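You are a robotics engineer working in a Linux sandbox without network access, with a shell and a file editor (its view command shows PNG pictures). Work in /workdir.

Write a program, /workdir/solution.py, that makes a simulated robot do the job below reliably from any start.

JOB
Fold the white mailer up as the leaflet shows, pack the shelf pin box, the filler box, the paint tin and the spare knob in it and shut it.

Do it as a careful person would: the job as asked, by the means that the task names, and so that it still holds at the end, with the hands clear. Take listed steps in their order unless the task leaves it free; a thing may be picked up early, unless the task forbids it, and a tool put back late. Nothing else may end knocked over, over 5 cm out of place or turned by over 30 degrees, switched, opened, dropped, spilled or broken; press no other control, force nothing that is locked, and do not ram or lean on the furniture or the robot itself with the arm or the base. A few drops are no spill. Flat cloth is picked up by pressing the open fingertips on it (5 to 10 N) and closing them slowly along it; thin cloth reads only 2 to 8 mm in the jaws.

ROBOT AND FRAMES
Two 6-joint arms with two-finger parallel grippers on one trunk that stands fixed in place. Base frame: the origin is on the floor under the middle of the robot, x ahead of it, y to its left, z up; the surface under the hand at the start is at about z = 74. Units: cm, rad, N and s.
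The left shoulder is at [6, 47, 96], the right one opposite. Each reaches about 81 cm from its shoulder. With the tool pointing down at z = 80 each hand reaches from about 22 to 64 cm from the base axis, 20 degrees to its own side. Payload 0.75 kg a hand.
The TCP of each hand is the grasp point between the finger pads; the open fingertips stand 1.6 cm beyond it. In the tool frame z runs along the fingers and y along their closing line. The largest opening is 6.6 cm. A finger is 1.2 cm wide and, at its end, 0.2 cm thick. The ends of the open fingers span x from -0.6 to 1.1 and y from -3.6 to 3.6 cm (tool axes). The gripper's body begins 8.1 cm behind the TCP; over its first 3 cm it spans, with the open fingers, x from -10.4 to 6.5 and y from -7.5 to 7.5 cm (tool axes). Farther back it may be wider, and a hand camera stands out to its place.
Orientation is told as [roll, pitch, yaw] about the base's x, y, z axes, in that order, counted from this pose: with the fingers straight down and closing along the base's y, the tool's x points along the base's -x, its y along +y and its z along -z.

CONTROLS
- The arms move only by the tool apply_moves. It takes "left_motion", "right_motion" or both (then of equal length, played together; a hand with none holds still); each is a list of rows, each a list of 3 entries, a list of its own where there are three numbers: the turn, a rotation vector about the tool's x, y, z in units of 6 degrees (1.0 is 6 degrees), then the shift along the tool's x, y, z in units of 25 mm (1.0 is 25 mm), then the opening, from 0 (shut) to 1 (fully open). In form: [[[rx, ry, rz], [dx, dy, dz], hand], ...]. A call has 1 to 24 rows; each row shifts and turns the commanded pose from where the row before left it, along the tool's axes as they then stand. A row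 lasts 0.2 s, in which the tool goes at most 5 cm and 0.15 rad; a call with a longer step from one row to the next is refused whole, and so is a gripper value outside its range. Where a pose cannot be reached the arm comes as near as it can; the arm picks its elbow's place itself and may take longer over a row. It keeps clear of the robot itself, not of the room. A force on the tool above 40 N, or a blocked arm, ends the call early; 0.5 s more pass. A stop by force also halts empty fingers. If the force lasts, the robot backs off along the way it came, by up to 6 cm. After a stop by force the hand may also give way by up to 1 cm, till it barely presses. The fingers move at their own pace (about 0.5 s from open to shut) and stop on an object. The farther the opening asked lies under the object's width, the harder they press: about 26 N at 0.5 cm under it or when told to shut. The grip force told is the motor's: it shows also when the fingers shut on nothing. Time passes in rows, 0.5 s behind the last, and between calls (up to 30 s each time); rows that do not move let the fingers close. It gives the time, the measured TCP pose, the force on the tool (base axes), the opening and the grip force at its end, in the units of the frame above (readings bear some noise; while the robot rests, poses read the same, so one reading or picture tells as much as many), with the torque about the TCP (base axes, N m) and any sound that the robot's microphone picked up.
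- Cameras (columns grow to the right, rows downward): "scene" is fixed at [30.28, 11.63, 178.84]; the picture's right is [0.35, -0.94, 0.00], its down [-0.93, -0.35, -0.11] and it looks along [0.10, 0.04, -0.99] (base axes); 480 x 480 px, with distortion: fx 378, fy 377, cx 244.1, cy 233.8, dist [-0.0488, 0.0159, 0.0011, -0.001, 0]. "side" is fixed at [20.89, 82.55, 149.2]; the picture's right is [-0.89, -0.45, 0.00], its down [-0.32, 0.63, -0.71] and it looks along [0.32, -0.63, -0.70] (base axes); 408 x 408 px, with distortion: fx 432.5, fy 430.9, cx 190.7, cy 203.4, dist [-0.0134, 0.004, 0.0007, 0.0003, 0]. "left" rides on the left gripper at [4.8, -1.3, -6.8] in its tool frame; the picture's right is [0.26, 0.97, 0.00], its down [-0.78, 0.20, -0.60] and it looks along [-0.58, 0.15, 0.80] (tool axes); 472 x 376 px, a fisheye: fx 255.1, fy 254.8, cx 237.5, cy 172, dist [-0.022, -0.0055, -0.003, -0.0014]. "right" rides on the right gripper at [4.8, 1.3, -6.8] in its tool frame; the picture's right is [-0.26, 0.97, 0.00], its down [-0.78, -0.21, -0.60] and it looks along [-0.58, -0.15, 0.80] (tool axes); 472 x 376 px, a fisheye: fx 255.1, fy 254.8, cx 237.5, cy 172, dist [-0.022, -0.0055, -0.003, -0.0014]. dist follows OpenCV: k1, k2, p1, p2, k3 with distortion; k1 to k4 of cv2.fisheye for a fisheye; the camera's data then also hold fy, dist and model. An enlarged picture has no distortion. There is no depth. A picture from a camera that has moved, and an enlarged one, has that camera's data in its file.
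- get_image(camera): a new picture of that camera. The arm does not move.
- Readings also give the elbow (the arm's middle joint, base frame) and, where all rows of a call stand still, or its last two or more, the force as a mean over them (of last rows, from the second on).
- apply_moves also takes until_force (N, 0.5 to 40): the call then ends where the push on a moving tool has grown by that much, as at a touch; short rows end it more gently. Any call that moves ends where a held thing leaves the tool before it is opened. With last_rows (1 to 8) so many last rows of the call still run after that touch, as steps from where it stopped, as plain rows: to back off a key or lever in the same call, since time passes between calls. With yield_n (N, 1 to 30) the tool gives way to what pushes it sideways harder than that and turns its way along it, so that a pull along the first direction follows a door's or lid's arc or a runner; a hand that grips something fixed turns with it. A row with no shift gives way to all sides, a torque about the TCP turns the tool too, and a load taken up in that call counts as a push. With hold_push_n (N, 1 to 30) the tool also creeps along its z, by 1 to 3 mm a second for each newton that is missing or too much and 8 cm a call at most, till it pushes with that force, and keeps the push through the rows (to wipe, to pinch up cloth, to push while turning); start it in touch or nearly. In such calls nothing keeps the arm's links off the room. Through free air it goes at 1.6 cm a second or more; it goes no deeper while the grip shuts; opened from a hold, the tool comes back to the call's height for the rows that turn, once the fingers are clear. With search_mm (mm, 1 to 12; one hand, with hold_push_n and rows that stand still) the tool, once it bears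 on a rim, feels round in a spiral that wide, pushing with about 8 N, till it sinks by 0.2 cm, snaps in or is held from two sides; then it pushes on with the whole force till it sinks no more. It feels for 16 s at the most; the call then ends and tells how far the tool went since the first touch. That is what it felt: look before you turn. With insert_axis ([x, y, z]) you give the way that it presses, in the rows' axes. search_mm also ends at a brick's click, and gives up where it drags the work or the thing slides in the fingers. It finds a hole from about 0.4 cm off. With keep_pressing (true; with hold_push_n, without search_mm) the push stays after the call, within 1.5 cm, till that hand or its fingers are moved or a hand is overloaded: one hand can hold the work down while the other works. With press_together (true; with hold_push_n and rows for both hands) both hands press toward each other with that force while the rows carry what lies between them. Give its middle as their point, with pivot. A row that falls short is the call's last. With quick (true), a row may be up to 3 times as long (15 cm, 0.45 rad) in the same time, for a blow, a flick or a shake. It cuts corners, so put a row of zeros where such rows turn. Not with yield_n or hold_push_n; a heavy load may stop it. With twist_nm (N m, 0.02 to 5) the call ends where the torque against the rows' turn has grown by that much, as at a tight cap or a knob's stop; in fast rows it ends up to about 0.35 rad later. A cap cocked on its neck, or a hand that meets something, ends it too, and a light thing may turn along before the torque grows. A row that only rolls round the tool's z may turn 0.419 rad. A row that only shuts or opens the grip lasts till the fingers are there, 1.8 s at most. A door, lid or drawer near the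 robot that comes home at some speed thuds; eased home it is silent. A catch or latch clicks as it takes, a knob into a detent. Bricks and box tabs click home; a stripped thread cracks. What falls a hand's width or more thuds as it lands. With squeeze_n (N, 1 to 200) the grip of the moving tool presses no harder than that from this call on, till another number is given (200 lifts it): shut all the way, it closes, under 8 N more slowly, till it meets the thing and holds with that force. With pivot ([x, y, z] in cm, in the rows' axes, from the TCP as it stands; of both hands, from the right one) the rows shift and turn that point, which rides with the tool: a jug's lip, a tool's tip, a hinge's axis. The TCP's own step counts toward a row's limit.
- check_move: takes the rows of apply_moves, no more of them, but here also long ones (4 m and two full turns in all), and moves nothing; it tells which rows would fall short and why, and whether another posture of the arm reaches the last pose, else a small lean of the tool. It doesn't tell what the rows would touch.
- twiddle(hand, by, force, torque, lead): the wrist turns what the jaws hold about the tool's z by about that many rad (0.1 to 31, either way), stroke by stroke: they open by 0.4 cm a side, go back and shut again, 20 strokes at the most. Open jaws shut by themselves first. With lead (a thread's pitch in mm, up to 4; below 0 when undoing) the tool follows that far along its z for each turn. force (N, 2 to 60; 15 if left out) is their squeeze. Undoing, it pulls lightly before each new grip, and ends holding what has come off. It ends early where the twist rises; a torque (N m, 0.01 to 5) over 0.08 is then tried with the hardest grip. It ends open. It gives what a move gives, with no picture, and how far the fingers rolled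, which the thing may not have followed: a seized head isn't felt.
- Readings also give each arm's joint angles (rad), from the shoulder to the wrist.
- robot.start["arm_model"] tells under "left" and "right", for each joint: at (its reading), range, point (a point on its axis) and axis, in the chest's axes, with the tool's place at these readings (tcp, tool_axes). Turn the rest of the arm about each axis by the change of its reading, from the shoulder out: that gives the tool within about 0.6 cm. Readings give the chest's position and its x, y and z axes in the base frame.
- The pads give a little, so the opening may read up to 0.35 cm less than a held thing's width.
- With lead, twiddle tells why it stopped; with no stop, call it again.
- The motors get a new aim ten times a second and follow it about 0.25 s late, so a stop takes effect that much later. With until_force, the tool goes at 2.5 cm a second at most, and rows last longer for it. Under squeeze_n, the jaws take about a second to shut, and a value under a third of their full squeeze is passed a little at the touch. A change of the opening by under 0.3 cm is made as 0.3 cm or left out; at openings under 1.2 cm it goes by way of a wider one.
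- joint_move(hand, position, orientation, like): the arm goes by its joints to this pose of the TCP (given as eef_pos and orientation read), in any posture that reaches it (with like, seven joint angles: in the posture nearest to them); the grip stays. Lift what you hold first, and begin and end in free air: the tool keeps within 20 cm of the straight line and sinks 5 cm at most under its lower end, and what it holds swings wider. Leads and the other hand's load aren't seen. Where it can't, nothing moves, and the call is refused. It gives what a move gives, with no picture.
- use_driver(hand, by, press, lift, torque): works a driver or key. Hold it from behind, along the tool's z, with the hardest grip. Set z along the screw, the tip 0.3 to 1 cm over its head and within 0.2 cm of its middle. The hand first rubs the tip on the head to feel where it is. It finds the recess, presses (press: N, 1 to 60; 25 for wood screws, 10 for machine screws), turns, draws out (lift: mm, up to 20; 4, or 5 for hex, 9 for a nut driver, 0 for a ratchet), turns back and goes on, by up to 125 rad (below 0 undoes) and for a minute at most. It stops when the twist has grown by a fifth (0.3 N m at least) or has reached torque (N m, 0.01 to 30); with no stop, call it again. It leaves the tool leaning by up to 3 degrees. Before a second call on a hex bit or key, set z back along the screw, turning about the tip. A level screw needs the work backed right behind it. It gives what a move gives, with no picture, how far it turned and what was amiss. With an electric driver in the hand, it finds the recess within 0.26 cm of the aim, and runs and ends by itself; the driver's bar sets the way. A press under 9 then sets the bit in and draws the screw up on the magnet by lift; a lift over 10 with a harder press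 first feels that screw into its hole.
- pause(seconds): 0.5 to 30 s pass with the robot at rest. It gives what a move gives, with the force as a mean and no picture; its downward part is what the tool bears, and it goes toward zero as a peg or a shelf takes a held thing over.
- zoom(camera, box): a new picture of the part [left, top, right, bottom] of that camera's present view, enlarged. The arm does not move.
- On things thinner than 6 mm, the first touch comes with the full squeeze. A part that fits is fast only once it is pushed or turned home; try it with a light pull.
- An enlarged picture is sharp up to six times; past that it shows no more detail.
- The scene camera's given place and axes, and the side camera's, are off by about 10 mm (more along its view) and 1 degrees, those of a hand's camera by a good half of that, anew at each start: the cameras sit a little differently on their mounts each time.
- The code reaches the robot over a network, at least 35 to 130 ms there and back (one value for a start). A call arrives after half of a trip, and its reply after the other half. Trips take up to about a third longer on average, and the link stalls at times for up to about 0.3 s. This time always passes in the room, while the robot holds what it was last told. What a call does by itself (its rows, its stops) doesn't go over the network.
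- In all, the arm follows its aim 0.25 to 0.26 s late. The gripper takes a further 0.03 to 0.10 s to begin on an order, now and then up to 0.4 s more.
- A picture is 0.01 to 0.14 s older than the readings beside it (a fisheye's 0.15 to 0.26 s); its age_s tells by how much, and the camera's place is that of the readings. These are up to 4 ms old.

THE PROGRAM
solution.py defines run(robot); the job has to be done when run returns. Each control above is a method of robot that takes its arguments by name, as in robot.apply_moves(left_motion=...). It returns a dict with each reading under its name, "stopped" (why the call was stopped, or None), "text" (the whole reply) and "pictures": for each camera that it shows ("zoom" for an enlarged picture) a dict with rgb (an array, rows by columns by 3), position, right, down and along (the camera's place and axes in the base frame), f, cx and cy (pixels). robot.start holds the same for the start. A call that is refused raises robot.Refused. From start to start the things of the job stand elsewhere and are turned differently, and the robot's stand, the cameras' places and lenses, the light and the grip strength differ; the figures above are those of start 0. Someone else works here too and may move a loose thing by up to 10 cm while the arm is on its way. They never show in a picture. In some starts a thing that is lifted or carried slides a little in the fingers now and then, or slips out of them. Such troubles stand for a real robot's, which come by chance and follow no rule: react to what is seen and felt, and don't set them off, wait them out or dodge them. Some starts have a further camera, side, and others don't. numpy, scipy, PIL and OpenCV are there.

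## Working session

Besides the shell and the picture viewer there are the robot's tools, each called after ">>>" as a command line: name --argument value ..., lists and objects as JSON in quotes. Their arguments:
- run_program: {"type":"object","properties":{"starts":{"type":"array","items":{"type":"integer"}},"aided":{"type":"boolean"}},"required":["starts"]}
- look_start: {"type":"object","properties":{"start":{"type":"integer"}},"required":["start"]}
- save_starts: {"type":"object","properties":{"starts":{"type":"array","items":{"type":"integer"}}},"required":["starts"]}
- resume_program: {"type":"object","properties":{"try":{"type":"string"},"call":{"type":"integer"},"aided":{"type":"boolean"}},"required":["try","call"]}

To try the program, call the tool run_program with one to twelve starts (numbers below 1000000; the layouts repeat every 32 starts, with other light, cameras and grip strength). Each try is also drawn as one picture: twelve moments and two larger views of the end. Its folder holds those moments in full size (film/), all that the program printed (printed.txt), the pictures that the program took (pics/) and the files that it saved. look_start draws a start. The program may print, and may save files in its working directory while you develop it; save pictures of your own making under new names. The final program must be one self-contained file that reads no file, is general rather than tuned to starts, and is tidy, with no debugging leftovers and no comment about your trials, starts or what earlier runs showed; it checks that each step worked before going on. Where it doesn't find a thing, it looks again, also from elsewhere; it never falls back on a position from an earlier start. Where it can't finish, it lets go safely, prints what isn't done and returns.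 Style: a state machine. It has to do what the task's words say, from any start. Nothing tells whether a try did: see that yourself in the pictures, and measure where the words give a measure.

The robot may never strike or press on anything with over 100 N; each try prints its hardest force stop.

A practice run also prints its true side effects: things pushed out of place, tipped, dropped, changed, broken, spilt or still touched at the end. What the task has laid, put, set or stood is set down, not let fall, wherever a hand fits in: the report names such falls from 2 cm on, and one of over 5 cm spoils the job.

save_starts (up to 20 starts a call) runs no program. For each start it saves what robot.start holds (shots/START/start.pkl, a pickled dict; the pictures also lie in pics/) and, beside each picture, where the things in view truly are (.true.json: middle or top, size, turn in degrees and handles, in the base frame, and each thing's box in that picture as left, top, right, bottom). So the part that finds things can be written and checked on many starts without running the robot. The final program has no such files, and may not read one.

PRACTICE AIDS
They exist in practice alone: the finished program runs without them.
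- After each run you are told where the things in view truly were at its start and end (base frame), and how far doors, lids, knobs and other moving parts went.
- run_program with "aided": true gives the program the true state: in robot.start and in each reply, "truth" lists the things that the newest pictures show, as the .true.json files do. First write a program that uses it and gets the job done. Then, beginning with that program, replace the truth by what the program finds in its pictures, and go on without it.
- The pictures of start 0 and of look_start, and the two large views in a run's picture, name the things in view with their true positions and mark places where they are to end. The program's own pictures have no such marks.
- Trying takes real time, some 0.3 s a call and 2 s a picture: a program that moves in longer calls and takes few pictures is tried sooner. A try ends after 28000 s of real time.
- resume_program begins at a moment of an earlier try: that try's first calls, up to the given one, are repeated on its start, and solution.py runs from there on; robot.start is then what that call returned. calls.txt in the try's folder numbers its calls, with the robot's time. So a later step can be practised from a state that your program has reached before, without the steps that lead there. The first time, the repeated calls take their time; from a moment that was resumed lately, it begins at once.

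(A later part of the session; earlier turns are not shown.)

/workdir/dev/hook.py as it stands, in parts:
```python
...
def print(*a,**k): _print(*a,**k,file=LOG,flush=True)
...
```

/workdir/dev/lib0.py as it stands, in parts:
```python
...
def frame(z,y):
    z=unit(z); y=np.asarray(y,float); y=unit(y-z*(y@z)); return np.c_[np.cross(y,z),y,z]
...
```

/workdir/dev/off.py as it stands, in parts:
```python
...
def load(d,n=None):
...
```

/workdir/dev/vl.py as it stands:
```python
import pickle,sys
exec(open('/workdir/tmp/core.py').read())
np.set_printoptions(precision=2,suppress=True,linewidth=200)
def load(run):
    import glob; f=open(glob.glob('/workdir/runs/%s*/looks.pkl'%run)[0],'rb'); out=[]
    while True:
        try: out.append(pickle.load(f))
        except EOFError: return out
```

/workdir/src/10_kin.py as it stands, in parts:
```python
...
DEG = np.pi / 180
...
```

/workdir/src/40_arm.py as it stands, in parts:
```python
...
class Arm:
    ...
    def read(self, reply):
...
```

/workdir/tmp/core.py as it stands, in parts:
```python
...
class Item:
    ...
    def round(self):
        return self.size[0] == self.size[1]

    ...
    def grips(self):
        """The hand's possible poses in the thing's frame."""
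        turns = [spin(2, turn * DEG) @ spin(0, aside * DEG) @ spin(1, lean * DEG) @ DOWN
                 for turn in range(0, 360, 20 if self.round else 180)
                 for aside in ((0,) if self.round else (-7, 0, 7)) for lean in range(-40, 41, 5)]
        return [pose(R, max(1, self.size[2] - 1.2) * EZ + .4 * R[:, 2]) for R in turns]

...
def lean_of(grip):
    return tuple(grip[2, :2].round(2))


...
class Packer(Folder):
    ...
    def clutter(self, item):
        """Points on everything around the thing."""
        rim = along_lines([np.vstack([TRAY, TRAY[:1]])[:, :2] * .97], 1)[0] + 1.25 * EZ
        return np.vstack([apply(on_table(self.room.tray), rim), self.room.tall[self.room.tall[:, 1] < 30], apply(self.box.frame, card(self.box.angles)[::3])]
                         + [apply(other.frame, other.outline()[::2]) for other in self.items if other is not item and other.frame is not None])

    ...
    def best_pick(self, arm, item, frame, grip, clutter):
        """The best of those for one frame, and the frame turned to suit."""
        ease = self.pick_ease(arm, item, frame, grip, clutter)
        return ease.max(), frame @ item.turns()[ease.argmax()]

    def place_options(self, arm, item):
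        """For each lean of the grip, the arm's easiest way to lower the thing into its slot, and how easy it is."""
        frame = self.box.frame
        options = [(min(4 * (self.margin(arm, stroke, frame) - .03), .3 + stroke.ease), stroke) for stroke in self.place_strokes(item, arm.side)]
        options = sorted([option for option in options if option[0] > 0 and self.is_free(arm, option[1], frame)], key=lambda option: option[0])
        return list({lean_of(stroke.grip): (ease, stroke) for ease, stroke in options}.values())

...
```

```bash
cd /workdir; cat dev/off.py dev/b.sh dev/r.sh dev/hook.py 2>/dev/null | head -260; ls dev
```

```text
exec(open('/workdir/dev/vl.py').read())
import json,os,time
FORMED={'front':89,'back':89,**{k+' '+n:v for n in 'LR' for k,v in(('outer',90),('top',88),('inner',92),('front ear',90),('back ear',90))}}
def job(n,cls,angles={}):
    st=pickle.load(open(f'/workdir/shots/{n}/start.pkl','rb')); T={t['name']:t for t in json.load(open(f'/workdir/shots/{n}/pics/000_scene.true.json'))['things']}
    r=type('R',(),dict(start=st))(); j=cls(r); P=st['pictures']['scene']; M=T['white mailer']; j.box.x[:3]=[*M['centre'][:2],M['yaw']*DEG]
    j.room=Room(TopView(P,camera_pose(P)),j.box.spot,j.box.angles); j.box.expect(angles,1); j.items=make_items()
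    for it in j.items: t=T[it.name]; it.frame=shift(z=.4)@on_table([*t['centre'][:2],t['yaw']*DEG])
    if 'shallow blue tray' in T: t=T['shallow blue tray']; j.room.tray=np.array([*t['centre'][:2],t['yaw']*DEG])
    return j
def load(d,n=None):
    import glob
    f=open((glob.glob('/workdir/runs/%s'%d+'*'*(d[-1]!='/')) if isinstance(d,str) else ['/workdir/tmp/d%d'%d])[0]+'/states.pkl','rb')
    while True:
        try: k,v=pickle.load(f)
        except EOFError: break
        if k=='room': room=v
        else:
            S=v
            if k==n: break
    j=Job(type('R',(),dict(start=pickle.load(open('/workdir/shots/0/start.pkl','rb'))))()); j.__dict__.update(S['j']); j.box.__dict__.update(S['box']); j.room=Room.__new__(Room); j.room.__dict__.update(room); j.truth=S['truth']
    for i,d in zip(j.items,S['items']): i.__dict__.update(d)
    for k,a in j.arms.items(): a.__dict__.update(S['arms'][k]); a.sample=j.robot.start['pictures'][k]
    print('spot',j.box.spot/[1,1,DEG],'front',j.room.front,'tray',j.room.tray[:2],'leaflet',j.room.tall[:,:2].min(0),j.room.tall[:,1].max(),{''.join(w[0] for w in k.split()):round(v) for k,v in j.box.angles.items() if abs(v)>1 and k not in j.box.locked}); return j
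def show(tag,w):
    print(tag,(w>.1).sum(),' '.join('%d:%d'%(y,c) for y,c in zip(range(-180,180,10),(w>.1).sum((0,1))) if c), *((SPOTS[w>.1].min(0)[:2],SPOTS[w>.1].max(0)[:2]) if (w>.1).any() else ''))
# usage: b.sh EXP START [lines]
cd /workdir; cat src/[1-8]*.py > tmp/core.py; cat tmp/core.py dev/hook.py dev/$1.py > solution.py; python dev/fake.py $2 2>&1 | tail -8; tail -${3:-12} tmp/log.txt
# usage: r.sh EXP RUN n [lines] ; needs "BASE=" in that run's solution.py if it was itself resumed
cd /workdir; cat src/[1-8]*.py > tmp/core.py; python dev/state.py $2 $3 > tmp/st.py; cat tmp/core.py dev/hook.py tmp/st.py dev/$1.py > solution.py; python dev/fake.py 29 2>&1 | tail -8; tail -${4:-12} tmp/log.txt | cut -c1-200


# ======== dev hook
import pickle, os
np.set_printoptions(precision=2,suppress=True,linewidth=200)
TN={'front':'front wall','back':'back wall','lid':'lid','tuck':'tuck flap'}
for s_,w_ in(('L','left'),('R','right')):
    TN.update({'front ear '+s_:w_+' front ear','back ear '+s_:w_+' back ear','wing '+s_:w_+' lid wing','outer '+s_:w_+' outer wall','top '+s_:w_+' wall top','inner '+s_:w_+' inner wall'})
SN={k:''.join(w[0] for w in k.split()) if ' ' in k else k[0].upper() for k in TN}
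_print=print; LOG=open('log.txt','w')
BASE_=globals().get('BASE',0)
def print(*a,**k): _print(*a,**k,file=LOG,flush=True)
OPT=dict(truth=False,looks=False,snap=True,say=True)
class Spy:
    def __init__(s,r):
        s.r=r; s.start=r.start; s.Refused=r.Refused; s.truth={}; s.fresh=set(); s.t=0; s.n=0; s.fake=getattr(r,'fake',0) is True; s.take(r.start)
        if 'left_eef_pos' not in s.start: s.start=s.pause(seconds=.5)
    def take(s,r):
        s.t=r.get('time',s.t)
        if 'right_torque' in r: s.last=r
        if r.get('truth'): s.fresh={t['name'] for t in r['truth']}
        for t in r.get('truth',[]): s.truth[t['name']]=t
        for w in r.get('text','').splitlines() if 'left_torque' in r and not s.fake else ():
            if w.strip() and not re.match(r'time:|left_|right_|chest|heard|.*joints allow|stops so far|.*\.png',w): print('  TEXT',s.n,w[:260])
        if OPT.get('calls') and 'left_torque' in r: print('  call',s.n,r['time'],r['left_joint angles'],r['left_wrist_force'])
        for w in re.findall(r'(?im)^.*(?:sound|click|heard|thud).*$',r.get('text','')): print('  SOUND',s.n,w[:150])
        return r
    def __getattr__(s,k):
        def f(**a): s.n+=1; return s.take(getattr(s.r,k)(**a))
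        return f
    def angles(s): return {k:s.truth['white mailer '+v]['now'] for k,v in TN.items() if 'white mailer '+v in s.truth}
    def spot(s): t=s.truth['white mailer']; return np.array([*t['centre'][:2],t['yaw']*DEG])
    def say(s):
        if 'white mailer' not in s.truth: return ''
        t=s.truth['white mailer']
        return 'TRUE %s %.0f%s '%(t['centre'],t['yaw'],' tilt %d'%t['tilt'] if t['tilt'] else '')+' '.join('%s=%.0f%s'%(SN[k],v,'' if 'white mailer '+TN[k] in s.fresh else '?') for k,v in s.angles().items() if abs(v)>1.5 and not(JOB and k in JOB[0].box.locked and 78<v<102))
IMS=[]
def keep(im,tag=''):
    im=cv2.resize(np.ascontiguousarray(im[...,::-1]),(300,int(300*im.shape[0]/im.shape[1])),interpolation=cv2.INTER_AREA); im=np.vstack([im,np.zeros((300-im.shape[0],300,3),np.uint8)])
    cv2.putText(im,'%d %s'%(len(IMS),tag),(3,14),0,.5,(0,0,255),1); IMS.append(im); k=(len(IMS)-1)//16; L=IMS[16*k:]
    cv2.imwrite('m%s.png'%(k or ''),np.vstack([np.hstack((L+[L[0]*0]*3)[i:i+4]) for i in range(0,len(L),4)]))
def drawn(P,f):
    im=P['rgb'].copy()
    for u,g in zip(f['pixels'],f['good']) if f else (): cv2.circle(im,tuple(int(v+.5) for v in u),1,(0,200,0) if g>.2 else (255,0,0),-1)
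    return im
_fit,_look=Tracker.search,Tracker.look
def fit_(s,arm,P):
    s.was=s.frame; f=_fit(s,arm,P); s.last=(P,f); a=f['fitter'] if f else EdgeFit(P,*s.prior(arm,s.hand(arm))); s.args=dict(picture=P,camera=a.camera,pivot=a.pivot,angles=dict(a.angles),spread=a.spread); return f
DUMP=open('looks.pkl','wb')
def look_(s,arm):
    r=arm.robot
    if r.fake: s.slide=np.zeros(3); s.outcomes=[]; s.doubt=dict.fromkeys(s.doubt,1); s.angles={k:(r.r.pried if v==12 else v) for k,v in s.angles.items()}; return True
    ok=_look(s,arm); P,f=s.last
    T={k:v for k,v in r.angles().items() if 'white mailer '+TN[k] in r.fresh}
    if OPT['looks'] or not ok or any(abs(s.angles[k]-v)>8 and s.doubt[k]<3 and k not in s.locked for k,v in T.items()): keep(drawn(P,f),'look %d'%r.n)
    if OPT['say'] or not ok: print('  look%d%s %s %.2f/%d est %s %.0f'%(r.n,arm.side[0],'' if ok else 'FAIL',f['share'] if f else 0,f['good'].sum() if f else 0,s.x[:2].round(1),wrap(s.x[2])/DEG),' '.join('%s=%.0f~%.0f'%(SN[k],v,s.doubt[k]) for k,v in s.angles.items() if k not in s.locked and (abs(v-T.get(k,v))>3 if T else abs(v)>1.5)),r.say())
    rec=dict(s.args,truth=T,n=r.n,side=arm.side,frame=s.was,spot=r.spot() if 'white mailer' in r.fresh else None)
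    pickle.dump(rec,DUMP); DUMP.flush(); save()
    return ok
Tracker.search,Tracker.look=fit_,look_
def rt(j,tag,side='right'):
    r=j.robot; a=j.arms[side]; a.read({**r.last,'text':''}); T=j.box.hand(a)
    print('  ',tag,side[0],'at',T[:3,3].round(2),'tilt %.1f'%(T[2,1]/DEG),'cmd',(wrap(a.q-inverse(side,a.command,a.wrist))/DEG).round(1),'F',a.force.round(),'M',j.box.frame[:3,:3].T@r.last[side+'_torque'])
def note(s,tag,cam='side',half=60,arm=None,at=(0,0,3),snap=True):
    r=s.robot; arm=arm or s.left
    if r.fake: return
    if OPT['snap'] and snap:
        P=r.start['pictures'].get(cam) if 'pictures' in r.start else None
        P=s.cams.get(cam) or s.cams['scene']; cam=cam if cam in s.cams else 'scene'
        u,v=np.clip(project(P,camera_pose(P),(arm.pose()[:3,3]*.6+apply(s.box.frame,[at])[0]*.4)[None])[0],half,P['rgb'].shape[0]-half)
        keep(r.zoom(camera=cam,box=[int(x) for x in(u-half,v-half,u+half,v+half)])['pictures']['zoom']['rgb'],tag)
    else: r.get_image(camera=arm.side)
    print('  %s@%d gap %.2f Fz %.0f'%(tag,r.n,arm.gap,arm.force[2]),r.say()); save()
Hands.note=note
_drag=Hands.drag
def drag_(s,handle,back,cell,start):
    print('drag by',handle.name,'to',SPOTS[cell]/[1,1,DEG]); _drag(s,handle,back,cell,start)
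Hands.drag=drag_
_spot=Packer.spot_items; NP=[0]
def spot_(s,arm,items,near):
    r=s.robot
    if r.fake:
        for it in items:
            if it.frame is None: t=r.truth[it.name]; it.frame=shift(z=.4)@on_table([*t['centre'][:2],t['yaw']*DEG])
        return items
    P=arm.picture(); arm.picture=lambda:P; out=_spot(s,arm,items,near); del arm.picture; im=P['rgb'].copy(); txt=''
    pickle.dump(dict(picture=P,camera=arm.pose()@arm.mount,mount=arm.mount,near=near,n=r.n,truth={k:r.truth[k] for k in r.fresh}),open('items.pkl','ab'))
    for it in items:
        t=r.truth.get(it.name)
        if it in out:
            cv2.polylines(im,[cv2.convexHull(project(P,arm.pose()@arm.mount,apply(it.frame,it.outline())).astype(np.int32))],True,(255,255,0),1)
            txt+=' | %s e%.2f %s%s'%(it.name.split()[-2],it.error,(it.frame[:3,3]-([*t['centre'][:2],t['foot_top_z'][0]] if t else 0)).round(1),' LYING'*(it.size!=it.sizes[0]))
        else: txt+=' | %s NONE'%it.name
    keep(im,'items %d'%r.n); print('  items%d%s'%(r.n,arm.side[0]),txt); save(); return out
Packer.spot_items=spot_
JOB=[]; SAVED=open('states.pkl','wb'); ROOMS=[]
def save():
    if not JOB or JOB[0].room is None: return
    j=JOB[0]; drop=lambda o,*k:{a:b for a,b in o.__dict__.items() if a not in k}
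    if j.room is not None and not(ROOMS and ROOMS[-1] is j.room): ROOMS.append(j.room); pickle.dump(('room',j.room.__dict__),SAVED)
    pickle.dump((j.robot.n,dict(j=drop(j,'robot','arms','left','right','box','room','cams','items','carried','upset'),items=[drop(i,'colours') for i in j.items],box=drop(j.box,'arms','last','args'),arms={k:drop(a,'robot','picture','sample','partner') for k,a in j.arms.items()},
        cams={k:{**c,'rgb':np.zeros(c['rgb'].shape[:2]+(0,))} for k,c in j.cams.items()},truth=j.robot.truth)),SAVED); SAVED.flush()
def begin(robot,cls):
    r=Spy(robot)
    if r.fake: Item.fits=Knob.fits=lambda s,g:True
    j=cls(r); j.cams={}; JOB.append(j)
    if 'STATE' in globals():
        import zlib,base64; room,S=pickle.loads(zlib.decompress(base64.b64decode(STATE)))
        j.__dict__.update(S['j']); j.box.__dict__.update(S['box']); j.cams=S['cams']; r.truth=S['truth']; j.room=Room.__new__(Room); j.room.__dict__.update(room)
        for i,d in zip(j.items,S.get('items',[])): i.__dict__.update({k:v for k,v in d.items() if k!='slot'})
        for k,a in j.arms.items():
            a.__dict__.update(S['arms'][k]); a.sample=a.picture()
            if r.fake: r.r.p[k]=apply(a.command,[-TIP])[0]; r.r.R[k]=a.command[:3,:3]; r.r.st[k+'_joint angles']=list(np.insert(a.q,2,0))
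        print('restored',r.say()); return j
    j.cams={c:p for c,p in r.start['pictures'].items() if c in('side','scene')}
    return j
import time,traceback
_step=Job.step; LIMIT=dict(troubles=int(os.environ.get('TROUBLES',8)),stop=None)
def step_(s):
    print('STATE',s.state,'t=%.0f n=%d cpu=%.0f wall=%.0f'%(s.robot.t,s.robot.n,time.process_time(),time.time()-T0)); save()
    if s.state==LIMIT['stop']: raise SystemExit
    _step(s)
    if s.upset:
        print('   at',' < '.join('%s'%f.name for f in traceback.extract_tb(s.upset.__traceback__)[::-1][:7]),type(s.upset).__name__); s.note('trouble'); save(); LIMIT['troubles']-=1
        if LIMIT['troubles']<0: raise GiveUp('dev limit')
Job.step=step_; T0=time.time()
_reach=Hands.reach
def reach_(s,arm,stroke): print(' stroke',getattr(stroke,'name',''),{SN[k]:round(v) for k,v in stroke.rest.items()},'w%d m%.2f'%(stroke.wrist,s.margin(arm,stroke,s.box.frame))); _reach(s,arm,stroke)
Hands.reach=reach_
_survey=Hands.survey
def survey_(j,*a):
    r=j.robot
    if not r.fake: print(' survey'); return _survey(j,*a)
    if j.room is None:
        P=j.cams['scene']; v=TopView(P,camera_pose(P)); flat=dict.fromkeys(NAMES[1:],0.); t=r.r.home; sp=v.find(v.white,faces(flat),t,6,t[2]+np.arange(-5,6,5)*DEG)[0]
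        j.room=Room(TopView(P,shift(*(t-sp)[:2])@camera_pose(P)),t,flat); j.box.x[:3]=r.spot()
    j.park(j.right); j.overview(j.left)
Hands.survey=survey_
all.sh
b.sh
dbg.py
e1.py
e2.py
e3.py
e4.py
e5.py
e6.py
e7.py
e8.py
ed.py
fake.py
fcal.py
hook.py
i1.py
i2.py
i3.py
i4.py
i5.py
i6.py
i7.py
i8.py
it.py
it2.py
lg.sh
lib0.py
lib1.py
mont.py
off.py
p1.py
p2.py
p3.py
p4.py
p5.py
p6.py
pk.py
probe.py
prof.sh
r.sh
s1.py
s2.py
s3.py
s4.py
s5.py
s6.py
state.py
sum.py
t1.py
t10.py
t11.py
t12.py
t13.py
t14.py
t15.py
t16.py
t17.py
t18.py
t19.py
t2.py
t20.py
t3.py
t4.py
t5.py
t6.py
t7.py
t8.py
t9.py
top.py
v1.py
v2.py
v3.py
v4.py
vis0.py
vl.py
x1.py
```

```bash
cd /workdir; awk '/STATE pack_things t=732/,/STATE pack_things t=933/' runs/065_start20/log.txt | cut -c1-200; echo; awk '/STATE fold_wings t=1161/,/STATE shut_lid t=1354/' runs/065_start27/log.txt | cut -c1-220; ls runs/065_start27
```

```text
STATE pack_things t=732 n=401 cpu=92 wall=1479
  items405r  | paint e0.16 [ 0.2  0.1 -0.1] | spare e0.12 [-0.1  0.  -0.1] | filler e0.14 [-0.1 -0.1 -0.1] | pin e0.11 [-0.1 -0.2 -0.1]
STATE pack_things t=740 n=405 cpu=93 wall=1489
  items408r  | paint e0.08 [-0.6  0.  -0. ]
  taken@412 gap 3.39 Fz 3 TRUE [41.4, 9.0, 74.1] -88 
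  look419r  0.58/67 est [41.2  8.6] -87  TRUE [41.4, 9.0, 74.1] -88 
  put@425 gap 4.18 Fz 2 TRUE [41.4, 9.0, 74.1] -88 
STATE pack_things t=779 n=426 cpu=99 wall=1558
  items432r  | spare e0.05 [-0.3  0.3 -0.1]
  taken@436 gap 2.87 Fz 2 TRUE [41.4, 9.0, 74.1] -88 
  put@445 gap 3.68 Fz 1 TRUE [41.4, 9.0, 74.1] -88 
STATE pack_things t=814 n=446 cpu=103 wall=1613
  items451l  | spare e0.13 [-0.1 -0.1  0.2]
  taken@456 gap 1.48 Fz 15 TRUE [41.4, 9.0, 74.1] -88 
  look461l  0.72/99 est [41.   8.7] -87  TRUE [41.4, 9.0, 74.1] -88 
  put@465 gap 2.26 Fz 2 TRUE [41.4, 9.0, 74.1] -88 
STATE pack_things t=851 n=466 cpu=107 wall=1672
drag by front to [ 46.  18. -90.]
 stroke front {} w1 m0.33
  look472l  0.56/39 est [41.   8.5] -88  TRUE [41.4, 9.0, 74.1] -88 
  look479l  0.61/35 est [45.9 17.9] -90  TRUE [46.1, 18.5, 74.1] -90 
STATE pack_things t=877 n=479 cpu=112 wall=1713
drag by front to [ 48.  28. -90.]
 stroke front {} w1 m0.46
  look484l  0.70/111 est [46.2 18.2] -90  TRUE [46.1, 18.5, 74.1] -90 
  look491l  0.67/116 est [47.9 28.2] -91  TRUE [47.9, 28.6, 74.1] -91 
STATE pack_things t=899 n=491 cpu=117 wall=1751
drag by front to [ 48.  38. -70.]
 stroke front {} w1 m0.63
  look495l  0.63/71 est [47.8 28.3] -91  TRUE [47.9, 28.6, 74.1] -91 
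  look502l  0.69/79 est [47.9 38.1] -70  TRUE [48.0, 38.4, 74.1] -70 
STATE pack_things t=915 n=502 cpu=121 wall=1779
drag by front to [ 48.  38. -70.]
Trouble while packing the things: the mailer cannot be brought into reach
   at drag < drag_ < bring < pack < pack_things < step Trouble
  trouble@503 gap 4.00 Fz -5 TRUE [48.0, 38.4, 74.1] -70 
STATE pack_things t=915 n=503 cpu=124 wall=1786
  look509l  0.76/188 est [48.1 38.2] -70  TRUE [48.0, 38.4, 74.1] -70 
drag by front to [ 48.  38. -70.]
Trouble while packing the things: the mailer cannot be brought into reach
   at drag < drag_ < bring < pack < pack_things < step Trouble
  trouble@510 gap 6.50 Fz -1 TRUE [48.0, 38.4, 74.1] -70 
STATE pack_things t=926 n=510 cpu=129 wall=1805
  look513l  0.72/194 est [48.1 38.2] -70  TRUE [48.0, 38.4, 74.1] -70 
drag by front to [ 48.  38. -70.]
Trouble while packing the things: the mailer cannot be brought into reach
   at drag < drag_ < bring < pack < pack_things < step Trouble
  trouble@514 gap 6.50 Fz -1 TRUE [48.0, 38.4, 74.1] -70 
STATE pack_things t=933 n=514 cpu=133 wall=1820

STATE fold_wings t=1161 n=639 cpu=131 wall=2276
 stroke wing R {'wR': 92, 'L': -2} w1 m0.15
  look643l  0.71/72 est [32.  21.9] 69  TRUE [32.3, 21.7, 74.1] 69 wL=91 wR=33
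  peak@646 gap 0.00 Fz 2 TRUE [32.3, 21.7, 74.1] 69 L=-4 wL=91 wR=161
  look650l  0.68/111 est [31.9 22.1] 69  TRUE [32.3, 21.7, 74.1] 69 wL=91 wR=94
STATE fold_wings t=1189 n=650 cpu=135 wall=2366
STATE fold_tuck t=1189 n=650 cpu=135 wall=2366
drag by front to [ 46.  24. 140.]
 stroke front {} w1 m0.46
  look656l  0.67/82 est [31.6 22. ] 68  TRUE [32.1, 21.7, 74.1] 68 wL=91 wR=94?
  look663l  0.78/112 est [46.  24.3] 140  TRUE [46.6, 23.9, 74.1] 140 wL=91 wR=94?
 stroke tuck {'L': -2, 'T': 62} w1 m0.35
  look667l  0.62/83 est [46.4 24.3] 140  TRUE [46.6, 23.9, 74.1] 140 wL=91 wR=94
  pinched@670 gap 0.19 Fz -0 TRUE [46.6, 23.9, 74.1] 140 T=-2 wL=91 wR=94
  peak@673 gap 0.19 Fz 11 TRUE [46.6, 23.8, 74.6] 140 tilt 5 T=105 wL=91 wR=94
  look679l  0.72/187 est [46.5 24.2] 140  TRUE [46.5, 24.0, 74.1] 139 T=61 wL=91 wR=94
STATE fold_tuck t=1250 n=679 cpu=143 wall=2491
STATE shut_lid t=1250 n=679 cpu=143 wall=2491
drag by front ear R to [ 44.  24. 140.]
 stroke front ear R {} w-1 m0.32
  look685l  0.62/157 est [46.4 24.3] 140  TRUE [46.5, 24.0, 74.1] 139 T=61 wL=91? wR=94
  TEXT 686 stopped in row 5 (left hand): the force on the tool passed its limit at 44 N (the readings are from after the stop); the commanded pose is now the measured one
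Trouble while shutting the lid: stopped in row 5 (left hand): the force on the tool passed its limit at 44 N (the readings are from after the stop); the commanded pose is now the measured one
   at play < follow < trace < trace < pinch < drag < drag_ Trouble
  trouble@687 gap 4.00 Fz 3 TRUE [46.6, 23.9, 74.1] 139 T=61 wL=91? wR=94
STATE shut_lid t=1267 n=687 cpu=146 wall=2518
  look697l  0.72/179 est [46.1 23.8] 139  TRUE [46.7, 23.7, 74.1] 138 T=61 wL=91 wR=94
drag by front ear R to [ 44.  24. 140.]
 stroke front ear R {} w-1 m0.31
  look704l  0.62/142 est [46.5 24. ] 139  TRUE [46.7, 23.7, 74.1] 138 T=61 wL=91? wR=94
Trouble while shutting the lid: the card is not between the fingers
   at pinch < drag < drag_ < bring < choose < shut_lid < step Trouble
  trouble@707 gap 2.50 Fz 32 TRUE [46.6, 23.5, 74.1] 139 T=61 wL=91? wR=94
STATE shut_lid t=1310 n=707 cpu=153 wall=2586
  look717l  0.73/176 est [46.7 22.8] 138  TRUE [47.1, 22.4, 74.1] 138 T=61 wL=91 wR=94
drag by front ear R to [ 44.  22. 140.]
 stroke front ear R {} w-1 m0.31
  look724l  0.64/164 est [46.7 22.8] 139  TRUE [47.1, 22.4, 74.1] 138 T=61 wL=91? wR=94
Trouble while shutting the lid: the card is not between the fingers
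   at pinch < drag < drag_ < bring < choose < shut_lid < step Trouble
  trouble@727 gap 2.30 Fz 32 TRUE [46.8, 21.7, 74.1] 138 T=61 wL=91? wR=94
STATE shut_lid t=1354 n=727 cpu=160 wall=2660
calls.txt
film.png
items.pkl
log.txt
m.png
m1.png
m2.png
printed.txt
solution.py
states.pkl
```

```bash
cd /workdir; cat src/20_model.py; sed -n 1,221p src/10_kin.py
```

```text
# ---------------------------------------------------------------- the mailer

HALF = .15


class Panel:
    """A piece of the blank, as it lies when flat: its crease, its cut edges and its outline."""

    def __init__(self, parent, crease, out, cuts, outline=None):
        self.parent = parent
        self.crease = np.array([*crease, HALF])
        self.out = np.array([*out, 0.])
        self.axis = np.cross(self.out, EZ)
        self.cuts = [np.array(c, float) for c in cuts]
        corners = np.vstack(self.cuts) if outline is None else np.array(outline)
        self.outline = cv2.convexHull(corners.astype(np.float32))[:, 0].astype(float)


def make_panels():
    def mirror(line, sx, sy):
        return [(sx * x, sy * y) for x, y in (line if sx * sy > 0 else line[::-1])]

    def oblong(x0, x1, y0, y1):
        return [(x0, y0), (x1, y0), (x1, y1), (x0, y1)]

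    slot = [(7.97, 1.72), (7.97, 3.98), (8.43, 3.98), (8.43, 1.72), (7.97, 1.72)]
    notch = [(-1.08 * np.cos(t), -11.2 + 1.08 * np.sin(t)) for t in np.linspace(0, np.pi, 7)]
    tuck = [(7.31, 21.85), (7.27, 25.03), (6.96, 25.97), (6.12, 26.76), (5.04, 27.05)]
    ear = [(8.6, 5.77), (13.16, 5.77), (13.53, 6.14), (13.54, 9.44), (11.05, 10.86), (8.6, 11.04)]
    wing = [(7.82, 11.57), (8.7, 11.77), (9.75, 12.38), (10.75, 13.31), (11.77, 14.61), (12.66, 16),
            (12.68, 19.42), (7.82, 21.13)]
    inner = [(20.99, 1.98), (21.28, 2.07), (21.28, 3.6), (20.99, 3.69), (20.99, 4.83), (15.31, 5.12)]
    panels = {
        'floor': Panel(None, (0, 0), (1, 0), [mirror(slot, a, b) for a in (1, -1) for b in (1, -1)],
                       oblong(-8.83, 8.83, -5.4, 5.4)),
        'front': Panel('floor', (0, -5.4), (0, -1), [[(-8.5, -11.2), *notch, (8.5, -11.2)]],
                       oblong(-8.5, 8.5, -11.2, -5.4)),
        'back': Panel('floor', (0, 5.4), (0, 1), [], oblong(-8.5, 8.5, 5.4, 11.2)),
        'lid': Panel('back', (0, 11.2), (0, 1), [], oblong(-7.75, 7.75, 11.2, 21.7)),
        'tuck': Panel('lid', (0, 21.7), (0, 1), [tuck + mirror(tuck, -1, 1)])}
    for s, n in ((1, 'R'), (-1, 'L')):
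        panels['front ear ' + n] = Panel('front', (s * 8.49, -8), (s, 0), [mirror(ear, s, -1)])
        panels['back ear ' + n] = Panel('back', (s * 8.49, 8), (s, 0), [mirror(ear, s, 1)])
        panels['wing ' + n] = Panel('lid', (s * 7.75, 16), (s, 0), [mirror(wing, s, 1)])
        panels['outer ' + n] = Panel('floor', (s * 8.83, 0), (s, 0),
                                     [mirror([(14.64, 5.55), (8.83, 5.55)], s, b) for b in (1, -1)])
        panels['top ' + n] = Panel('outer ' + n, (s * 14.64, 0), (s, 0), [], oblong(s * 14.64, s * 15.31, -5.15, 5.15))
        panels['inner ' + n] = Panel('top ' + n, (s * 15.31, 0), (s, 0), [mirror(mirror(inner, 1, -1) + inner, s, 1)])
    return panels


PANELS = make_panels()
NAMES = list(PANELS)
INDEX = {name: i for i, name in enumerate(NAMES)}
SIGN = {'R': 1, 'L': -1}
EARS = [name for name in NAMES if ' ear ' in name]
RAISED = 19.5    # a finger fits under a panel that stands this steep
OPPOSITE = {'R': 'L', 'L': 'R'}


def side_names(n):
    return ['outer ' + n, 'top ' + n, 'inner ' + n]


def closed_side(n):
    return {**dict.fromkeys(['front', 'back', 'front ear ' + n, 'back ear ' + n, 'outer ' + n], 89.5), 'top ' + n: 84, 'inner ' + n: 96}


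def carried_by(name):
    """Which panels turn along when this one's crease is folded."""
    def hangs(n):
        return n == name or n is not None and hangs(PANELS[n].parent)
    return np.array([hangs(n) for n in NAMES])


CARRIED = np.array([carried_by(name) for name in NAMES])


@functools.lru_cache(20000)
def folded(name, angle):
    return about(PANELS[name].crease, PANELS[name].axis * angle * DEG)


def placed(angles):
    """Each panel's move from the flat blank into the mailer's frame; angles in degrees by name."""
    moves = [np.eye(4)]
    for name in NAMES[1:]:
        moves.append(moves[INDEX[PANELS[name].parent]] @ folded(name, float(angles.get(name, 0))))
    return np.array(moves)


def moved(moves, points, owner):
    return np.einsum('nij,nj->ni', moves[owner, :3, :3], points) + moves[owner, :3, 3]


def within(outline, xy, margin=0.):
    edge = unit(np.roll(outline, -1, 0) - outline)
    return (edge[:, 0] * (xy[:, None, 1] - outline[:, 1]) - edge[:, 1] * (xy[:, None, 0] - outline[:, 0]) >= margin).all(1)


def along_lines(lines, step):
    """Points on lines of the flat blank, with the outward normals there."""
    points, normals = [], []
    for line in lines:
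        for a, b in zip(line[:-1], line[1:]):
            length = np.linalg.norm(b - a)
            if length > .4:
                n = max(1, int(length / step))
                points += [[*(a + (k + .5) / n * (b - a)), HALF] for k in range(n)]
                normals += [[(b - a)[1] / length, (a - b)[0] / length, 0]] * n
    return np.reshape(points, (-1, 3)), np.reshape(normals, (-1, 3))


def card_points(step):
    """Points all over the card, and the panel of each."""
    grid = np.stack(np.meshgrid(np.arange(-21, 21.1, step), np.arange(-11, 27, step)), -1).reshape(-1, 2)
    parts = [np.vstack([np.insert(grid[within(p.outline, grid, .3)], 2, HALF, 1), np.insert(p.outline, 2, HALF, 1),
                        along_lines([np.vstack([p.outline, p.outline[:1]])], step * .7)[0]]) for p in PANELS.values()]
    return np.vstack(parts), np.repeat(np.arange(len(parts)), [len(p) for p in parts])


CARD, CARD_OWNER = card_points(1.5)


def card(angles):
    return moved(placed(angles), CARD, CARD_OWNER)


def faces(angles):
    return [apply(move, np.insert(panel.outline, 2, HALF, 1)) for move, panel in zip(placed(angles), PANELS.values())]


def on_panel(name, tip, toward_wrist):
    """The hand's pose, on the flat blank, for a pinch of that panel by its faces."""
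    return aimed([*tip, HALF], -np.array([*toward_wrist, 0.]), EZ)


def sprung_back(angle):
    """Where a crease comes to rest after it was held at this angle."""
    return max(0., min(angle - 16, .59 * angle))
"""Folds the white mailer, packs it and shuts it.

Lengths are in cm. A pose is a 4 x 4 matrix; a hand's pose is that of the point between its fingertips.
The mailer's frame lies under the middle of its floor, with x along the box and y toward the lid.
"""
import collections
import copy
import functools
import itertools
import re

import cv2
import numpy as np
from scipy.optimize import least_squares
from scipy.spatial.transform import Rotation

DEG = np.pi / 180
EX, EY, EZ = np.eye(3)
TABLE = 74.0


# ---------------------------------------------------------------- geometry

def unit(v):
    v = np.asarray(v, float)
    return v / (np.linalg.norm(v, axis=-1, keepdims=True) + 1e-12)


def dot(a, b):
    return (a * b).sum(-1, keepdims=True)


def wrap(a):
    return (a + np.pi) % (2 * np.pi) - np.pi


def rot(v):
    v = np.asarray(v, float)
    return Rotation.from_rotvec(v.reshape(-1, 3)).as_matrix().reshape(*v.shape, 3)


def rotvec(R):
    return Rotation.from_matrix(R.reshape(-1, 3, 3)).as_rotvec().reshape(R.shape[:-1])


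def spin(axis, angle):
    """Turns about the x, y or z axis (0, 1, 2)."""
    R = np.zeros(np.shape(angle) + (3, 3))
    i, j = (axis + 1) % 3, (axis + 2) % 3
    R[..., axis, axis] = 1
    R[..., i, i] = R[..., j, j] = np.cos(angle)
    R[..., j, i] = np.sin(angle)
    R[..., i, j] = -R[..., j, i]
    return R


def pose(R=np.eye(3), p=(0, 0, 0)):
    T = np.zeros(np.broadcast_shapes(np.shape(R)[:-2], np.shape(p)[:-1]) + (4, 4))
    T[..., :3, :3], T[..., :3, 3], T[..., 3, 3] = R, p, 1
    return T


def shift(x=0., y=0., z=0.):
    return pose(p=(x, y, z))


def inv(T):
    R = np.swapaxes(T[..., :3, :3], -1, -2)
    return pose(R, -(R @ T[..., :3, 3:])[..., 0])


def apply(T, points):
    return np.asarray(points, float) @ np.swapaxes(T[..., :3, :3], -1, -2) + T[..., None, :3, 3]


def about(point, turn):
    R = rot(turn)
    return pose(R, point - R @ point)


def aimed(tip, fingers, closing):
    """A hand's pose from its tip, the way its fingers point and their closing line."""
    z = unit(fingers)
    y = unit(closing - z * (z @ closing))
    return pose(np.c_[np.cross(y, z), y, z], tip)


def on_table(spot):
    """The frame of a thing at spot = (x, y, yaw)."""
    spot = np.asarray(spot, float)
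    return pose(spin(2, spot[..., 2]), spot * [1, 1, 0] + TABLE * EZ)


def gap_between(A, B):
    """The shift and the turn, in the outer axes, that take pose A to pose B."""
    return np.r_[B[:3, 3] - A[:3, 3], rotvec(B[:3, :3] @ A[:3, :3].T)]


def nudged(T, d):
    return pose(rot(d[3:]) @ T[..., :3, :3], T[..., :3, 3] + d[:3])


def between(A, B, step=1.5, turn=8 * DEG):
    """Poses on the straight way from A (left out) to B."""
    d = gap_between(A, B)
    n = int(max(np.linalg.norm(d[:3]) / step, np.linalg.norm(d[3:]) / turn)) + 1
    return [nudged(A, d * (k + 1) / n) for k in range(n)]


FLIP = pose(spin(2, np.pi))


# ---------------------------------------------------------------- the arms' kinematics

SHOULDER = {'left': np.array([6., 47., 96.]), 'right': np.array([6., -47., 96.])}
UPPER, CRANK, FORE = np.hypot(5.955, 30), np.arctan2(5.955, 30), 30.
TIP = np.array([.3, 0, 1.6])
HAND = TIP + 19.98 * EZ
DOWN = np.diag([-1., 1., -1.])
JOINT_LOW = np.array([-2.9, -1.7, .55, -2.9, -1.72, -2.9])
JOINT_HIGH = np.array([2.9, 1.17, 2.95, 2.9, 2.1, 2.9])
JOINT_SENSE = {'left': [-1, 1, 1, -1, 1, -1], 'right': [1] * 6}    # of the robot's readings
STRAIGHT = .2    # a wrist bent by less cannot follow a path
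OPEN = 6.59
FLANK = np.array([1.14, 0, -3.2])    # where the fingers' sides lie on an edge


def elbow_and_wrist(side, q):
    heading = np.stack([np.cos(q[..., 0]), np.sin(q[..., 0]), 0 * q[..., 0]], -1)
    a, b = q[..., 1:2] + CRANK, q[..., 1:2] + q[..., 2:3]
    elbow = SHOULDER[side] + UPPER * (np.sin(a) * heading + np.cos(a) * EZ)
    return elbow, elbow + FORE * (np.sin(b) * heading + np.cos(b) * EZ)


def forward(side, q):
    R = (spin(2, q[..., 0]) @ spin(1, q[..., 1] + q[..., 2]) @ spin(2, q[..., 3])
         @ spin(1, q[..., 4]) @ spin(2, q[..., 5]))
    return pose(R, elbow_and_wrist(side, q)[1] + R @ HAND)


def inverse(side, T, wrist=1):
    """The joint angles for a pose, with the wrist bent down (1) or up (-1); the arm is stretched toward one too far."""
    d = T[..., :3, 3] - T[..., :3, :3] @ HAND - SHOULDER[side]
    waist = np.arctan2(d[..., 1], d[..., 0])
    bend = np.arccos(np.clip(((d ** 2).sum(-1) - UPPER ** 2 - FORE ** 2) / (2 * UPPER * FORE), -1, 1))
    lean = (np.arctan2(np.hypot(d[..., 0], d[..., 1]), d[..., 2])
            - np.arctan2(FORE * np.sin(bend), UPPER + FORE * np.cos(bend)))
    M = np.swapaxes(spin(2, waist) @ spin(1, lean + bend), -1, -2) @ T[..., :3, :3]
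    return np.stack([waist, lean - CRANK, bend + CRANK, np.arctan2(wrist * M[..., 1, 2], wrist * M[..., 0, 2]),
                     wrist * np.arccos(np.clip(M[..., 2, 2], -1, 1)),
                     np.arctan2(wrist * M[..., 2, 1], -wrist * M[..., 2, 0])], -1)


def joint_room(q):
    """How far the joints are from the ends of their useful ranges."""
    return np.minimum(np.minimum(q - JOINT_LOW, JOINT_HIGH - q).min(-1), abs(q[..., 4]) - STRAIGHT)


def tip_jacobian(side, q):
    return (forward(side, q + 1e-5 * np.eye(6))[:, :3, 3] - forward(side, q)[:3, 3]).T / 1e-5


# ---------------------------------------------------------------- the hand's shape

def hand_boxes(side):
    """Rail, depth camera, its bracket, hand camera and wrist, as low and high corners."""
    y = (-2.6, 0) if side == 'left' else (0, 2.6)
    return np.array([[(-2.8, -7.5, -12.1), (1.7, 7.5, -9.7)], [(-10.7, -2.2, -14.6), (-5.8, 2.2, -10.9)],
                     [(-6, -2, -16), (0, 2, -12)], [(3.2, y[0], -11.1), (6.2, y[1], -8.4)],
                     [(-3.5, -3.5, -23), (3, 3.5, -12)]])


def outside(x, y, z):
    """The signed distance from a box, given how far a point lies beyond its faces in three directions."""
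    return (np.sqrt(np.maximum(x, 0) ** 2 + np.maximum(y, 0) ** 2 + np.maximum(z, 0) ** 2)
            + np.minimum(np.maximum(np.maximum(x, y), z), 0))


def columns(points):
    return np.ascontiguousarray(np.moveaxis(points, -1, 0), np.float32)


def body_distance(side, points):
    """From points in the hand's frame to the hand without its fingers."""
    points = columns(points)
    return np.min([outside(*(np.maximum(low - v, v - high) for v, low, high in zip(points, *box)))
                   for box in hand_boxes(side).tolist()], 0)


def finger_distance(points, gap):
    x, y, z = columns(points)
    y, depth = abs(y) - float(gap) / 2, np.clip(-z, 0, 6.5)
    return outside(np.maximum(x - .2 * depth, -x - .35 * depth) - .5, np.maximum(.096 * depth - y, y - .2 - .42 * depth),
                   np.maximum(z, -z - 10))


@functools.lru_cache()
def body_corners(side):
    return np.array([[box[i, 0], box[j, 1], box[k, 2]] for box in hand_boxes(side)
                     for i in (0, 1) for j in (0, 1) for k in (0, 1)])


def finger_corners(gap):
    return np.array([[x, s * (gap / 2 + y), z] for s in (1, -1)
                     for x, y, z in ((-.5, 0, 0), (.5, 0, 0), (-2.2, 2.9, -6.5), (1.5, 2.9, -6.5))])


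def arm_outline(side, q, gap):
    """Points on an arm and its hand, for the other arm to keep clear of."""
    elbow, wrist = elbow_and_wrist(side, q)
    corners = np.vstack([body_corners(side), finger_corners(gap)])
    spine = np.vstack([np.linspace(SHOULDER[side], elbow, 8), np.linspace(elbow, wrist, 10)])
    return np.vstack([apply(forward(side, q), corners), *(spine + 4 * e for e in np.vstack([np.eye(3), -np.eye(3)]))])


def segment_distance(a, b, points):
    length = np.linalg.norm(b - a, axis=-1, keepdims=True)
    way = (b - a) / length
    along = way @ points.T - dot(a, way)
    square = (points ** 2).sum(1) - 2 * a @ points.T + dot(a, a)
    return np.sqrt(abs(square - along ** 2 + (along - np.clip(along, 0, length)) ** 2))
```

```bash
cd /workdir; cat > dev/j1.py <<'E'
exec(open('/workdir/dev/off.py').read())
for n in (466,479,491,502):
    j=load('065_start20/',n); item=j.items[2]
    print(item.name,item.frame[:3,3].round(1),np.arctan2(item.frame[1,0],item.frame[0,0])/DEG,item.size,[ (i.name,None if i.frame is None else (i.frame[:2,3].round(1),round(np.arctan2(i.frame[1,0],i.frame[0,0])/DEG))) for i in j.items],j.room.tray/[1,1,DEG])
    cl=j.clutter(item)
    opts={a:j.place_options(a,item) for a in j.arms.values()}
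    for a in opts:
        print(a.side,'place',[(lean_of(s.grip),round(e,2)) for e,s in opts[a]][:40])
        print(a.side,'pick',[(lean_of(g),round(e,2)) for g in item.grips()[:51] for e,f in [j.best_pick(a,item,item.frame,g,cl)] if e>-.3])
E
OMP_NUM_THREADS=1 python dev/j1.py | sed 's/np.float64//g' | cut -c1-900
```

```text
spot [ 40.99   8.72 -87.33] front 26.5 tray [ 44.  -11.5] leaflet [72. 12.] 90.0 {}
filler box [39.7 -6.1 74.3] -175.39518214104302 (7.2, 2.4, 1.8) [('paint tin', None), ('spare knob', None), ('filler box', (array([39.7, -6.1]), -175)), ('shelf pin box', (array([ 39.9, -14. ]), 103))] [ 44.  -11.5  95. ]
left place [(((0.42), (-0.12)), (0.07)), (((-0.57), (0.12)), (0.13)), (((0.34), (-0.12)), (0.23)), (((0.26), (0.0)), np.float32(0.34)), (((0.26), (-0.12)), (0.41)), (((-0.5), (0.12)), (0.43))]
left pick [(((-0.57), (-0.12)), (-0.0)), (((-0.5), (-0.12)), (-0.04)), (((-0.42), (-0.12)), (-0.04)), (((-0.34), (-0.12)), (-0.04)), (((-0.17), (-0.12)), (-0.06)), (((-0.57), (0.0)), (-0.09)), (((-0.5), (0.0)), (-0.14)), (((-0.42), (0.0)), (-0.24)), (((0.42), (0.0)), (-0.2)), (((0.5), (0.0)), (-0.12)), (((0.57), (0.0)), (-0.23)), (((0.17), (0.12)), (-0.05)), (((0.26), (0.12)), (-0.04)), (((0.34), (0.12)), (-0.04)), (((0.42), (0.12)), (-0.04)), (((0.5), (0.12)), (-0.05)), (((0.57), (0.12)), (-0.25))]
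right place []
right pick [(((-0.57), (-0.12)), (-0.0)), (((-0.5), (-0.12)), (-0.04)), (((-0.42), (-0.12)), (-0.04)), (((-0.34), (-0.12)), (-0.04)), (((-0.26), (-0.12)), (-0.1)), (((-0.17), (-0.12)), (-0.11)), (((-0.09), (-0.12)), (-0.12)), (((0.0), (-0.12)), (-0.13)), (((0.09), (-0.12)), (-0.14)), (((0.17), (-0.12)), (-0.13)), (((0.26), (-0.12)), (-0.13)), (((0.34), (-0.12)), (-0.13)), (((0.42), (-0.12)), (-0.13)), (((0.5), (-0.12)), (-0.0)), (((0.57), (-0.12)), (-0.21)), (((-0.57), (0.0)), (-0.1)), (((-0.5), (0.0)), (-0.1)), (((-0.42), (0.0)), (-0.1)), (((-0.34), (0.0)), (-0.1)), (((-0.26), (0.0)), (-0.12)), (((-0.17), (0.0)), (-0.12)), (((-0.09), (0.0)), (-0.11)), (((0.0), (0.0)), (-0.11)), (((0.09), (0.0)), (-0.11)), (((0.17), (0.0)), (-0.11)), (((0.26), (0.0)), (-0.11)), (((0.34), (0.0)), (-0.1)), (((0.42), (0.0)), (-0.1)), (((0.5), (0.0)), (-0.03)), (((0.57), (0.0)), (-0.23)), (((-0.64), (0.12)),
spot [ 45.93  17.94 -89.81] front 26.5 tray [ 44.  -11.5] leaflet [72. 12.] 90.0 {}
filler box [39.7 -6.1 74.3] -175.39518214104302 (7.2, 2.4, 1.8) [('paint tin', None), ('spare knob', None), ('filler box', (array([39.7, -6.1]), -175)), ('shelf pin box', (array([ 39.9, -14. ]), 103))] [ 44.  -11.5  95. ]
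left place [(((0.26), (0.0)), np.float32(0.34)), (((-0.57), (0.12)), np.float32(0.48)), (((0.42), (-0.12)), np.float32(0.7)), (((-0.5), (0.12)), np.float32(0.74)), (((0.34), (-0.12)), np.float32(0.82)), (((0.26), (-0.12)), np.float32(0.88))]
left pick [(((-0.57), (-0.12)), (-0.0)), (((-0.5), (-0.12)), (-0.04)), (((-0.42), (-0.12)), (-0.04)), (((-0.34), (-0.12)), (-0.04)), (((-0.26), (-0.12)), (-0.04)), (((-0.17), (-0.12)), (-0.06)), (((-0.57), (0.0)), (-0.09)), (((-0.5), (0.0)), (-0.14)), (((-0.42), (0.0)), (-0.24)), (((0.42), (0.0)), (-0.2)), (((0.5), (0.0)), (-0.12)), (((0.57), (0.0)), (-0.23)), (((0.17), (0.12)), (-0.05)), (((0.26), (0.12)), (-0.04)), (((0.34), (0.12)), (-0.04)), (((0.42), (0.12)), (-0.04)), (((0.5), (0.12)), (-0.05)), (((0.57), (0.12)), (-0.25))]
right place []
right pick [(((-0.57), (-0.12)), (-0.0)), (((-0.5), (-0.12)), (-0.04)), (((-0.42), (-0.12)), (-0.04)), (((-0.34), (-0.12)), (-0.04)), (((-0.26), (-0.12)), (-0.04)), (((-0.17), (-0.12)), (-0.05)), (((-0.09), (-0.12)), (-0.05)), (((0.0), (-0.12)), (-0.05)), (((0.09), (-0.12)), (-0.05)), (((0.17), (-0.12)), (-0.05)), (((0.26), (-0.12)), (-0.13)), (((0.34), (-0.12)), (-0.13)), (((0.42), (-0.12)), (-0.13)), (((0.5), (-0.12)), (-0.0)), (((0.57), (-0.12)), (-0.21)), (((-0.57), (0.0)), (-0.1)), (((-0.5), (0.0)), (-0.1)), (((-0.42), (0.0)), (-0.1)), (((-0.34), (0.0)), (-0.1)), (((-0.26), (0.0)), (-0.11)), (((-0.17), (0.0)), (-0.11)), (((-0.09), (0.0)), (-0.11)), (((0.0), (0.0)), (-0.11)), (((0.09), (0.0)), (-0.11)), (((0.17), (0.0)), (-0.11)), (((0.26), (0.0)), (-0.11)), (((0.34), (0.0)), (-0.1)), (((0.42), (0.0)), (-0.1)), (((0.5), (0.0)), (-0.03)), (((0.57), (0.0)), (-0.23)), (((-0.64), (0.12))
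spot [ 47.88  28.18 -90.59] front 26.5 tray [ 44.  -11.5] leaflet [72. 12.] 90.0 {}
filler box [39.7 -6.1 74.3] -175.39518214104302 (7.2, 2.4, 1.8) [('paint tin', None), ('spare knob', None), ('filler box', (array([39.7, -6.1]), -175)), ('shelf pin box', (array([ 39.9, -14. ]), 103))] [ 44.  -11.5  95. ]
left place [(((0.26), (0.0)), np.float32(0.34)), (((-0.57), (0.12)), np.float32(0.48)), (((-0.5), (0.12)), (0.49)), (((0.42), (-0.12)), (0.62)), (((0.34), (-0.12)), np.float32(0.82)), (((0.26), (-0.12)), np.float32(0.88))]
left pick [(((-0.57), (-0.12)), (-0.0)), (((-0.5), (-0.12)), (-0.04)), (((-0.42), (-0.12)), (-0.04)), (((-0.34), (-0.12)), (-0.04)), (((-0.26), (-0.12)), (-0.04)), (((-0.17), (-0.12)), (-0.06)), (((-0.57), (0.0)), (-0.09)), (((-0.5), (0.0)), (-0.14)), (((-0.42), (0.0)), (-0.24)), (((0.42), (0.0)), (-0.2)), (((0.5), (0.0)), (-0.12)), (((0.57), (0.0)), (-0.23)), (((0.17), (0.12)), (-0.05)), (((0.26), (0.12)), (-0.04)), (((0.34), (0.12)), (-0.04)), (((0.42), (0.12)), (-0.04)), (((0.5), (0.12)), (-0.05)), (((0.57), (0.12)), (-0.25))]
right place []
right pick [(((-0.57), (-0.12)), (-0.0)), (((-0.5), (-0.12)), (-0.04)), (((-0.42), (-0.12)), (-0.04)), (((-0.34), (-0.12)), (-0.04)), (((-0.26), (-0.12)), (-0.04)), (((-0.17), (-0.12)), (-0.05)), (((-0.09), (-0.12)), (-0.05)), (((0.0), (-0.12)), (-0.05)), (((0.09), (-0.12)), (-0.05)), (((0.17), (-0.12)), (-0.05)), (((0.26), (-0.12)), (-0.13)), (((0.34), (-0.12)), (-0.13)), (((0.42), (-0.12)), (-0.13)), (((0.5), (-0.12)), (-0.0)), (((0.57), (-0.12)), (-0.21)), (((-0.57), (0.0)), (-0.1)), (((-0.5), (0.0)), (-0.1)), (((-0.42), (0.0)), (-0.1)), (((-0.34), (0.0)), (-0.1)), (((-0.26), (0.0)), (-0.11)), (((-0.17), (0.0)), (-0.11)), (((-0.09), (0.0)), (-0.11)), (((0.0), (0.0)), (-0.11)), (((0.09), (0.0)), (-0.11)), (((0.17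), (0.0)), (-0.11)), (((0.26), (0.0)), (-0.11)), (((0.34), (0.0)), (-0.1)), (((0.42), (0.0)), (-0.1)), (((0.5), (0.0)), (-0.03)), (((0.57), (0.0)), (-0.23)), (((-0.64), (0.12))
spot [ 47.87  38.06 -70.  ] front 26.5 tray [ 44.  -11.5] leaflet [72. 12.] 90.0 {}
filler box [39.7 -6.1 74.3] -175.39518214104302 (7.2, 2.4, 1.8) [('paint tin', None), ('spare knob', None), ('filler box', (array([39.7, -6.1]), -175)), ('shelf pin box', (array([ 39.9, -14. ]), 103))] [ 44.  -11.5  95. ]
left place [(((0.26), (0.0)), np.float32(0.34)), (((-0.57), (0.12)), np.float32(0.48)), (((0.42), (-0.12)), np.float32(0.7)), (((-0.5), (0.12)), np.float32(0.74)), (((0.34), (-0.12)), np.float32(0.82)), (((0.26), (-0.12)), np.float32(0.88))]
left pick [(((-0.57), (-0.12)), (-0.0)), (((-0.5), (-0.12)), (-0.04)), (((-0.42), (-0.12)), (-0.04)), (((-0.34), (-0.12)), (-0.04)), (((-0.26), (-0.12)), (-0.04)), (((-0.17), (-0.12)), (-0.06)), (((-0.57), (0.0)), (-0.09)), (((-0.5), (0.0)), (-0.14)), (((-0.42), (0.0)), (-0.24)), (((0.42), (0.0)), (-0.2)), (((0.5), (0.0)), (-0.12)), (((0.57), (0.0)), (-0.23)), (((0.17), (0.12)), (-0.05)), (((0.26), (0.12)), (-0.04)), (((0.34), (0.12)), (-0.04)), (((0.42), (0.12)), (-0.04)), (((0.5), (0.12)), (-0.05)), (((0.57), (0.12)), (-0.25))]
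right place []
right pick [(((-0.57), (-0.12)), (-0.0)), (((-0.5), (-0.12)), (-0.04)), (((-0.42), (-0.12)), (-0.04)), (((-0.34), (-0.12)), (-0.04)), (((-0.26), (-0.12)), (-0.04)), (((-0.17), (-0.12)), (-0.05)), (((-0.09), (-0.12)), (-0.05)), (((0.0), (-0.12)), (-0.05)), (((0.09), (-0.12)), (-0.05)), (((0.17), (-0.12)), (-0.05)), (((0.26), (-0.12)), (-0.13)), (((0.34), (-0.12)), (-0.13)), (((0.42), (-0.12)), (-0.13)), (((0.5), (-0.12)), (-0.0)), (((0.57), (-0.12)), (-0.21)), (((-0.57), (0.0)), (-0.1)), (((-0.5), (0.0)), (-0.1)), (((-0.42), (0.0)), (-0.1)), (((-0.34), (0.0)), (-0.1)), (((-0.26), (0.0)), (-0.11)), (((-0.17), (0.0)), (-0.11)), (((-0.09), (0.0)), (-0.11)), (((0.0), (0.0)), (-0.11)), (((0.09), (0.0)), (-0.11)), (((0.17), (0.0)), (-0.11)), (((0.26), (0.0)), (-0.11)), (((0.34), (0.0)), (-0.1)), (((0.42), (0.0)), (-0.1)), (((0.5), (0.0)), (-0.03)), (((0.57), (0.0)), (-0.23)), (((-0.64), (0.12))
```

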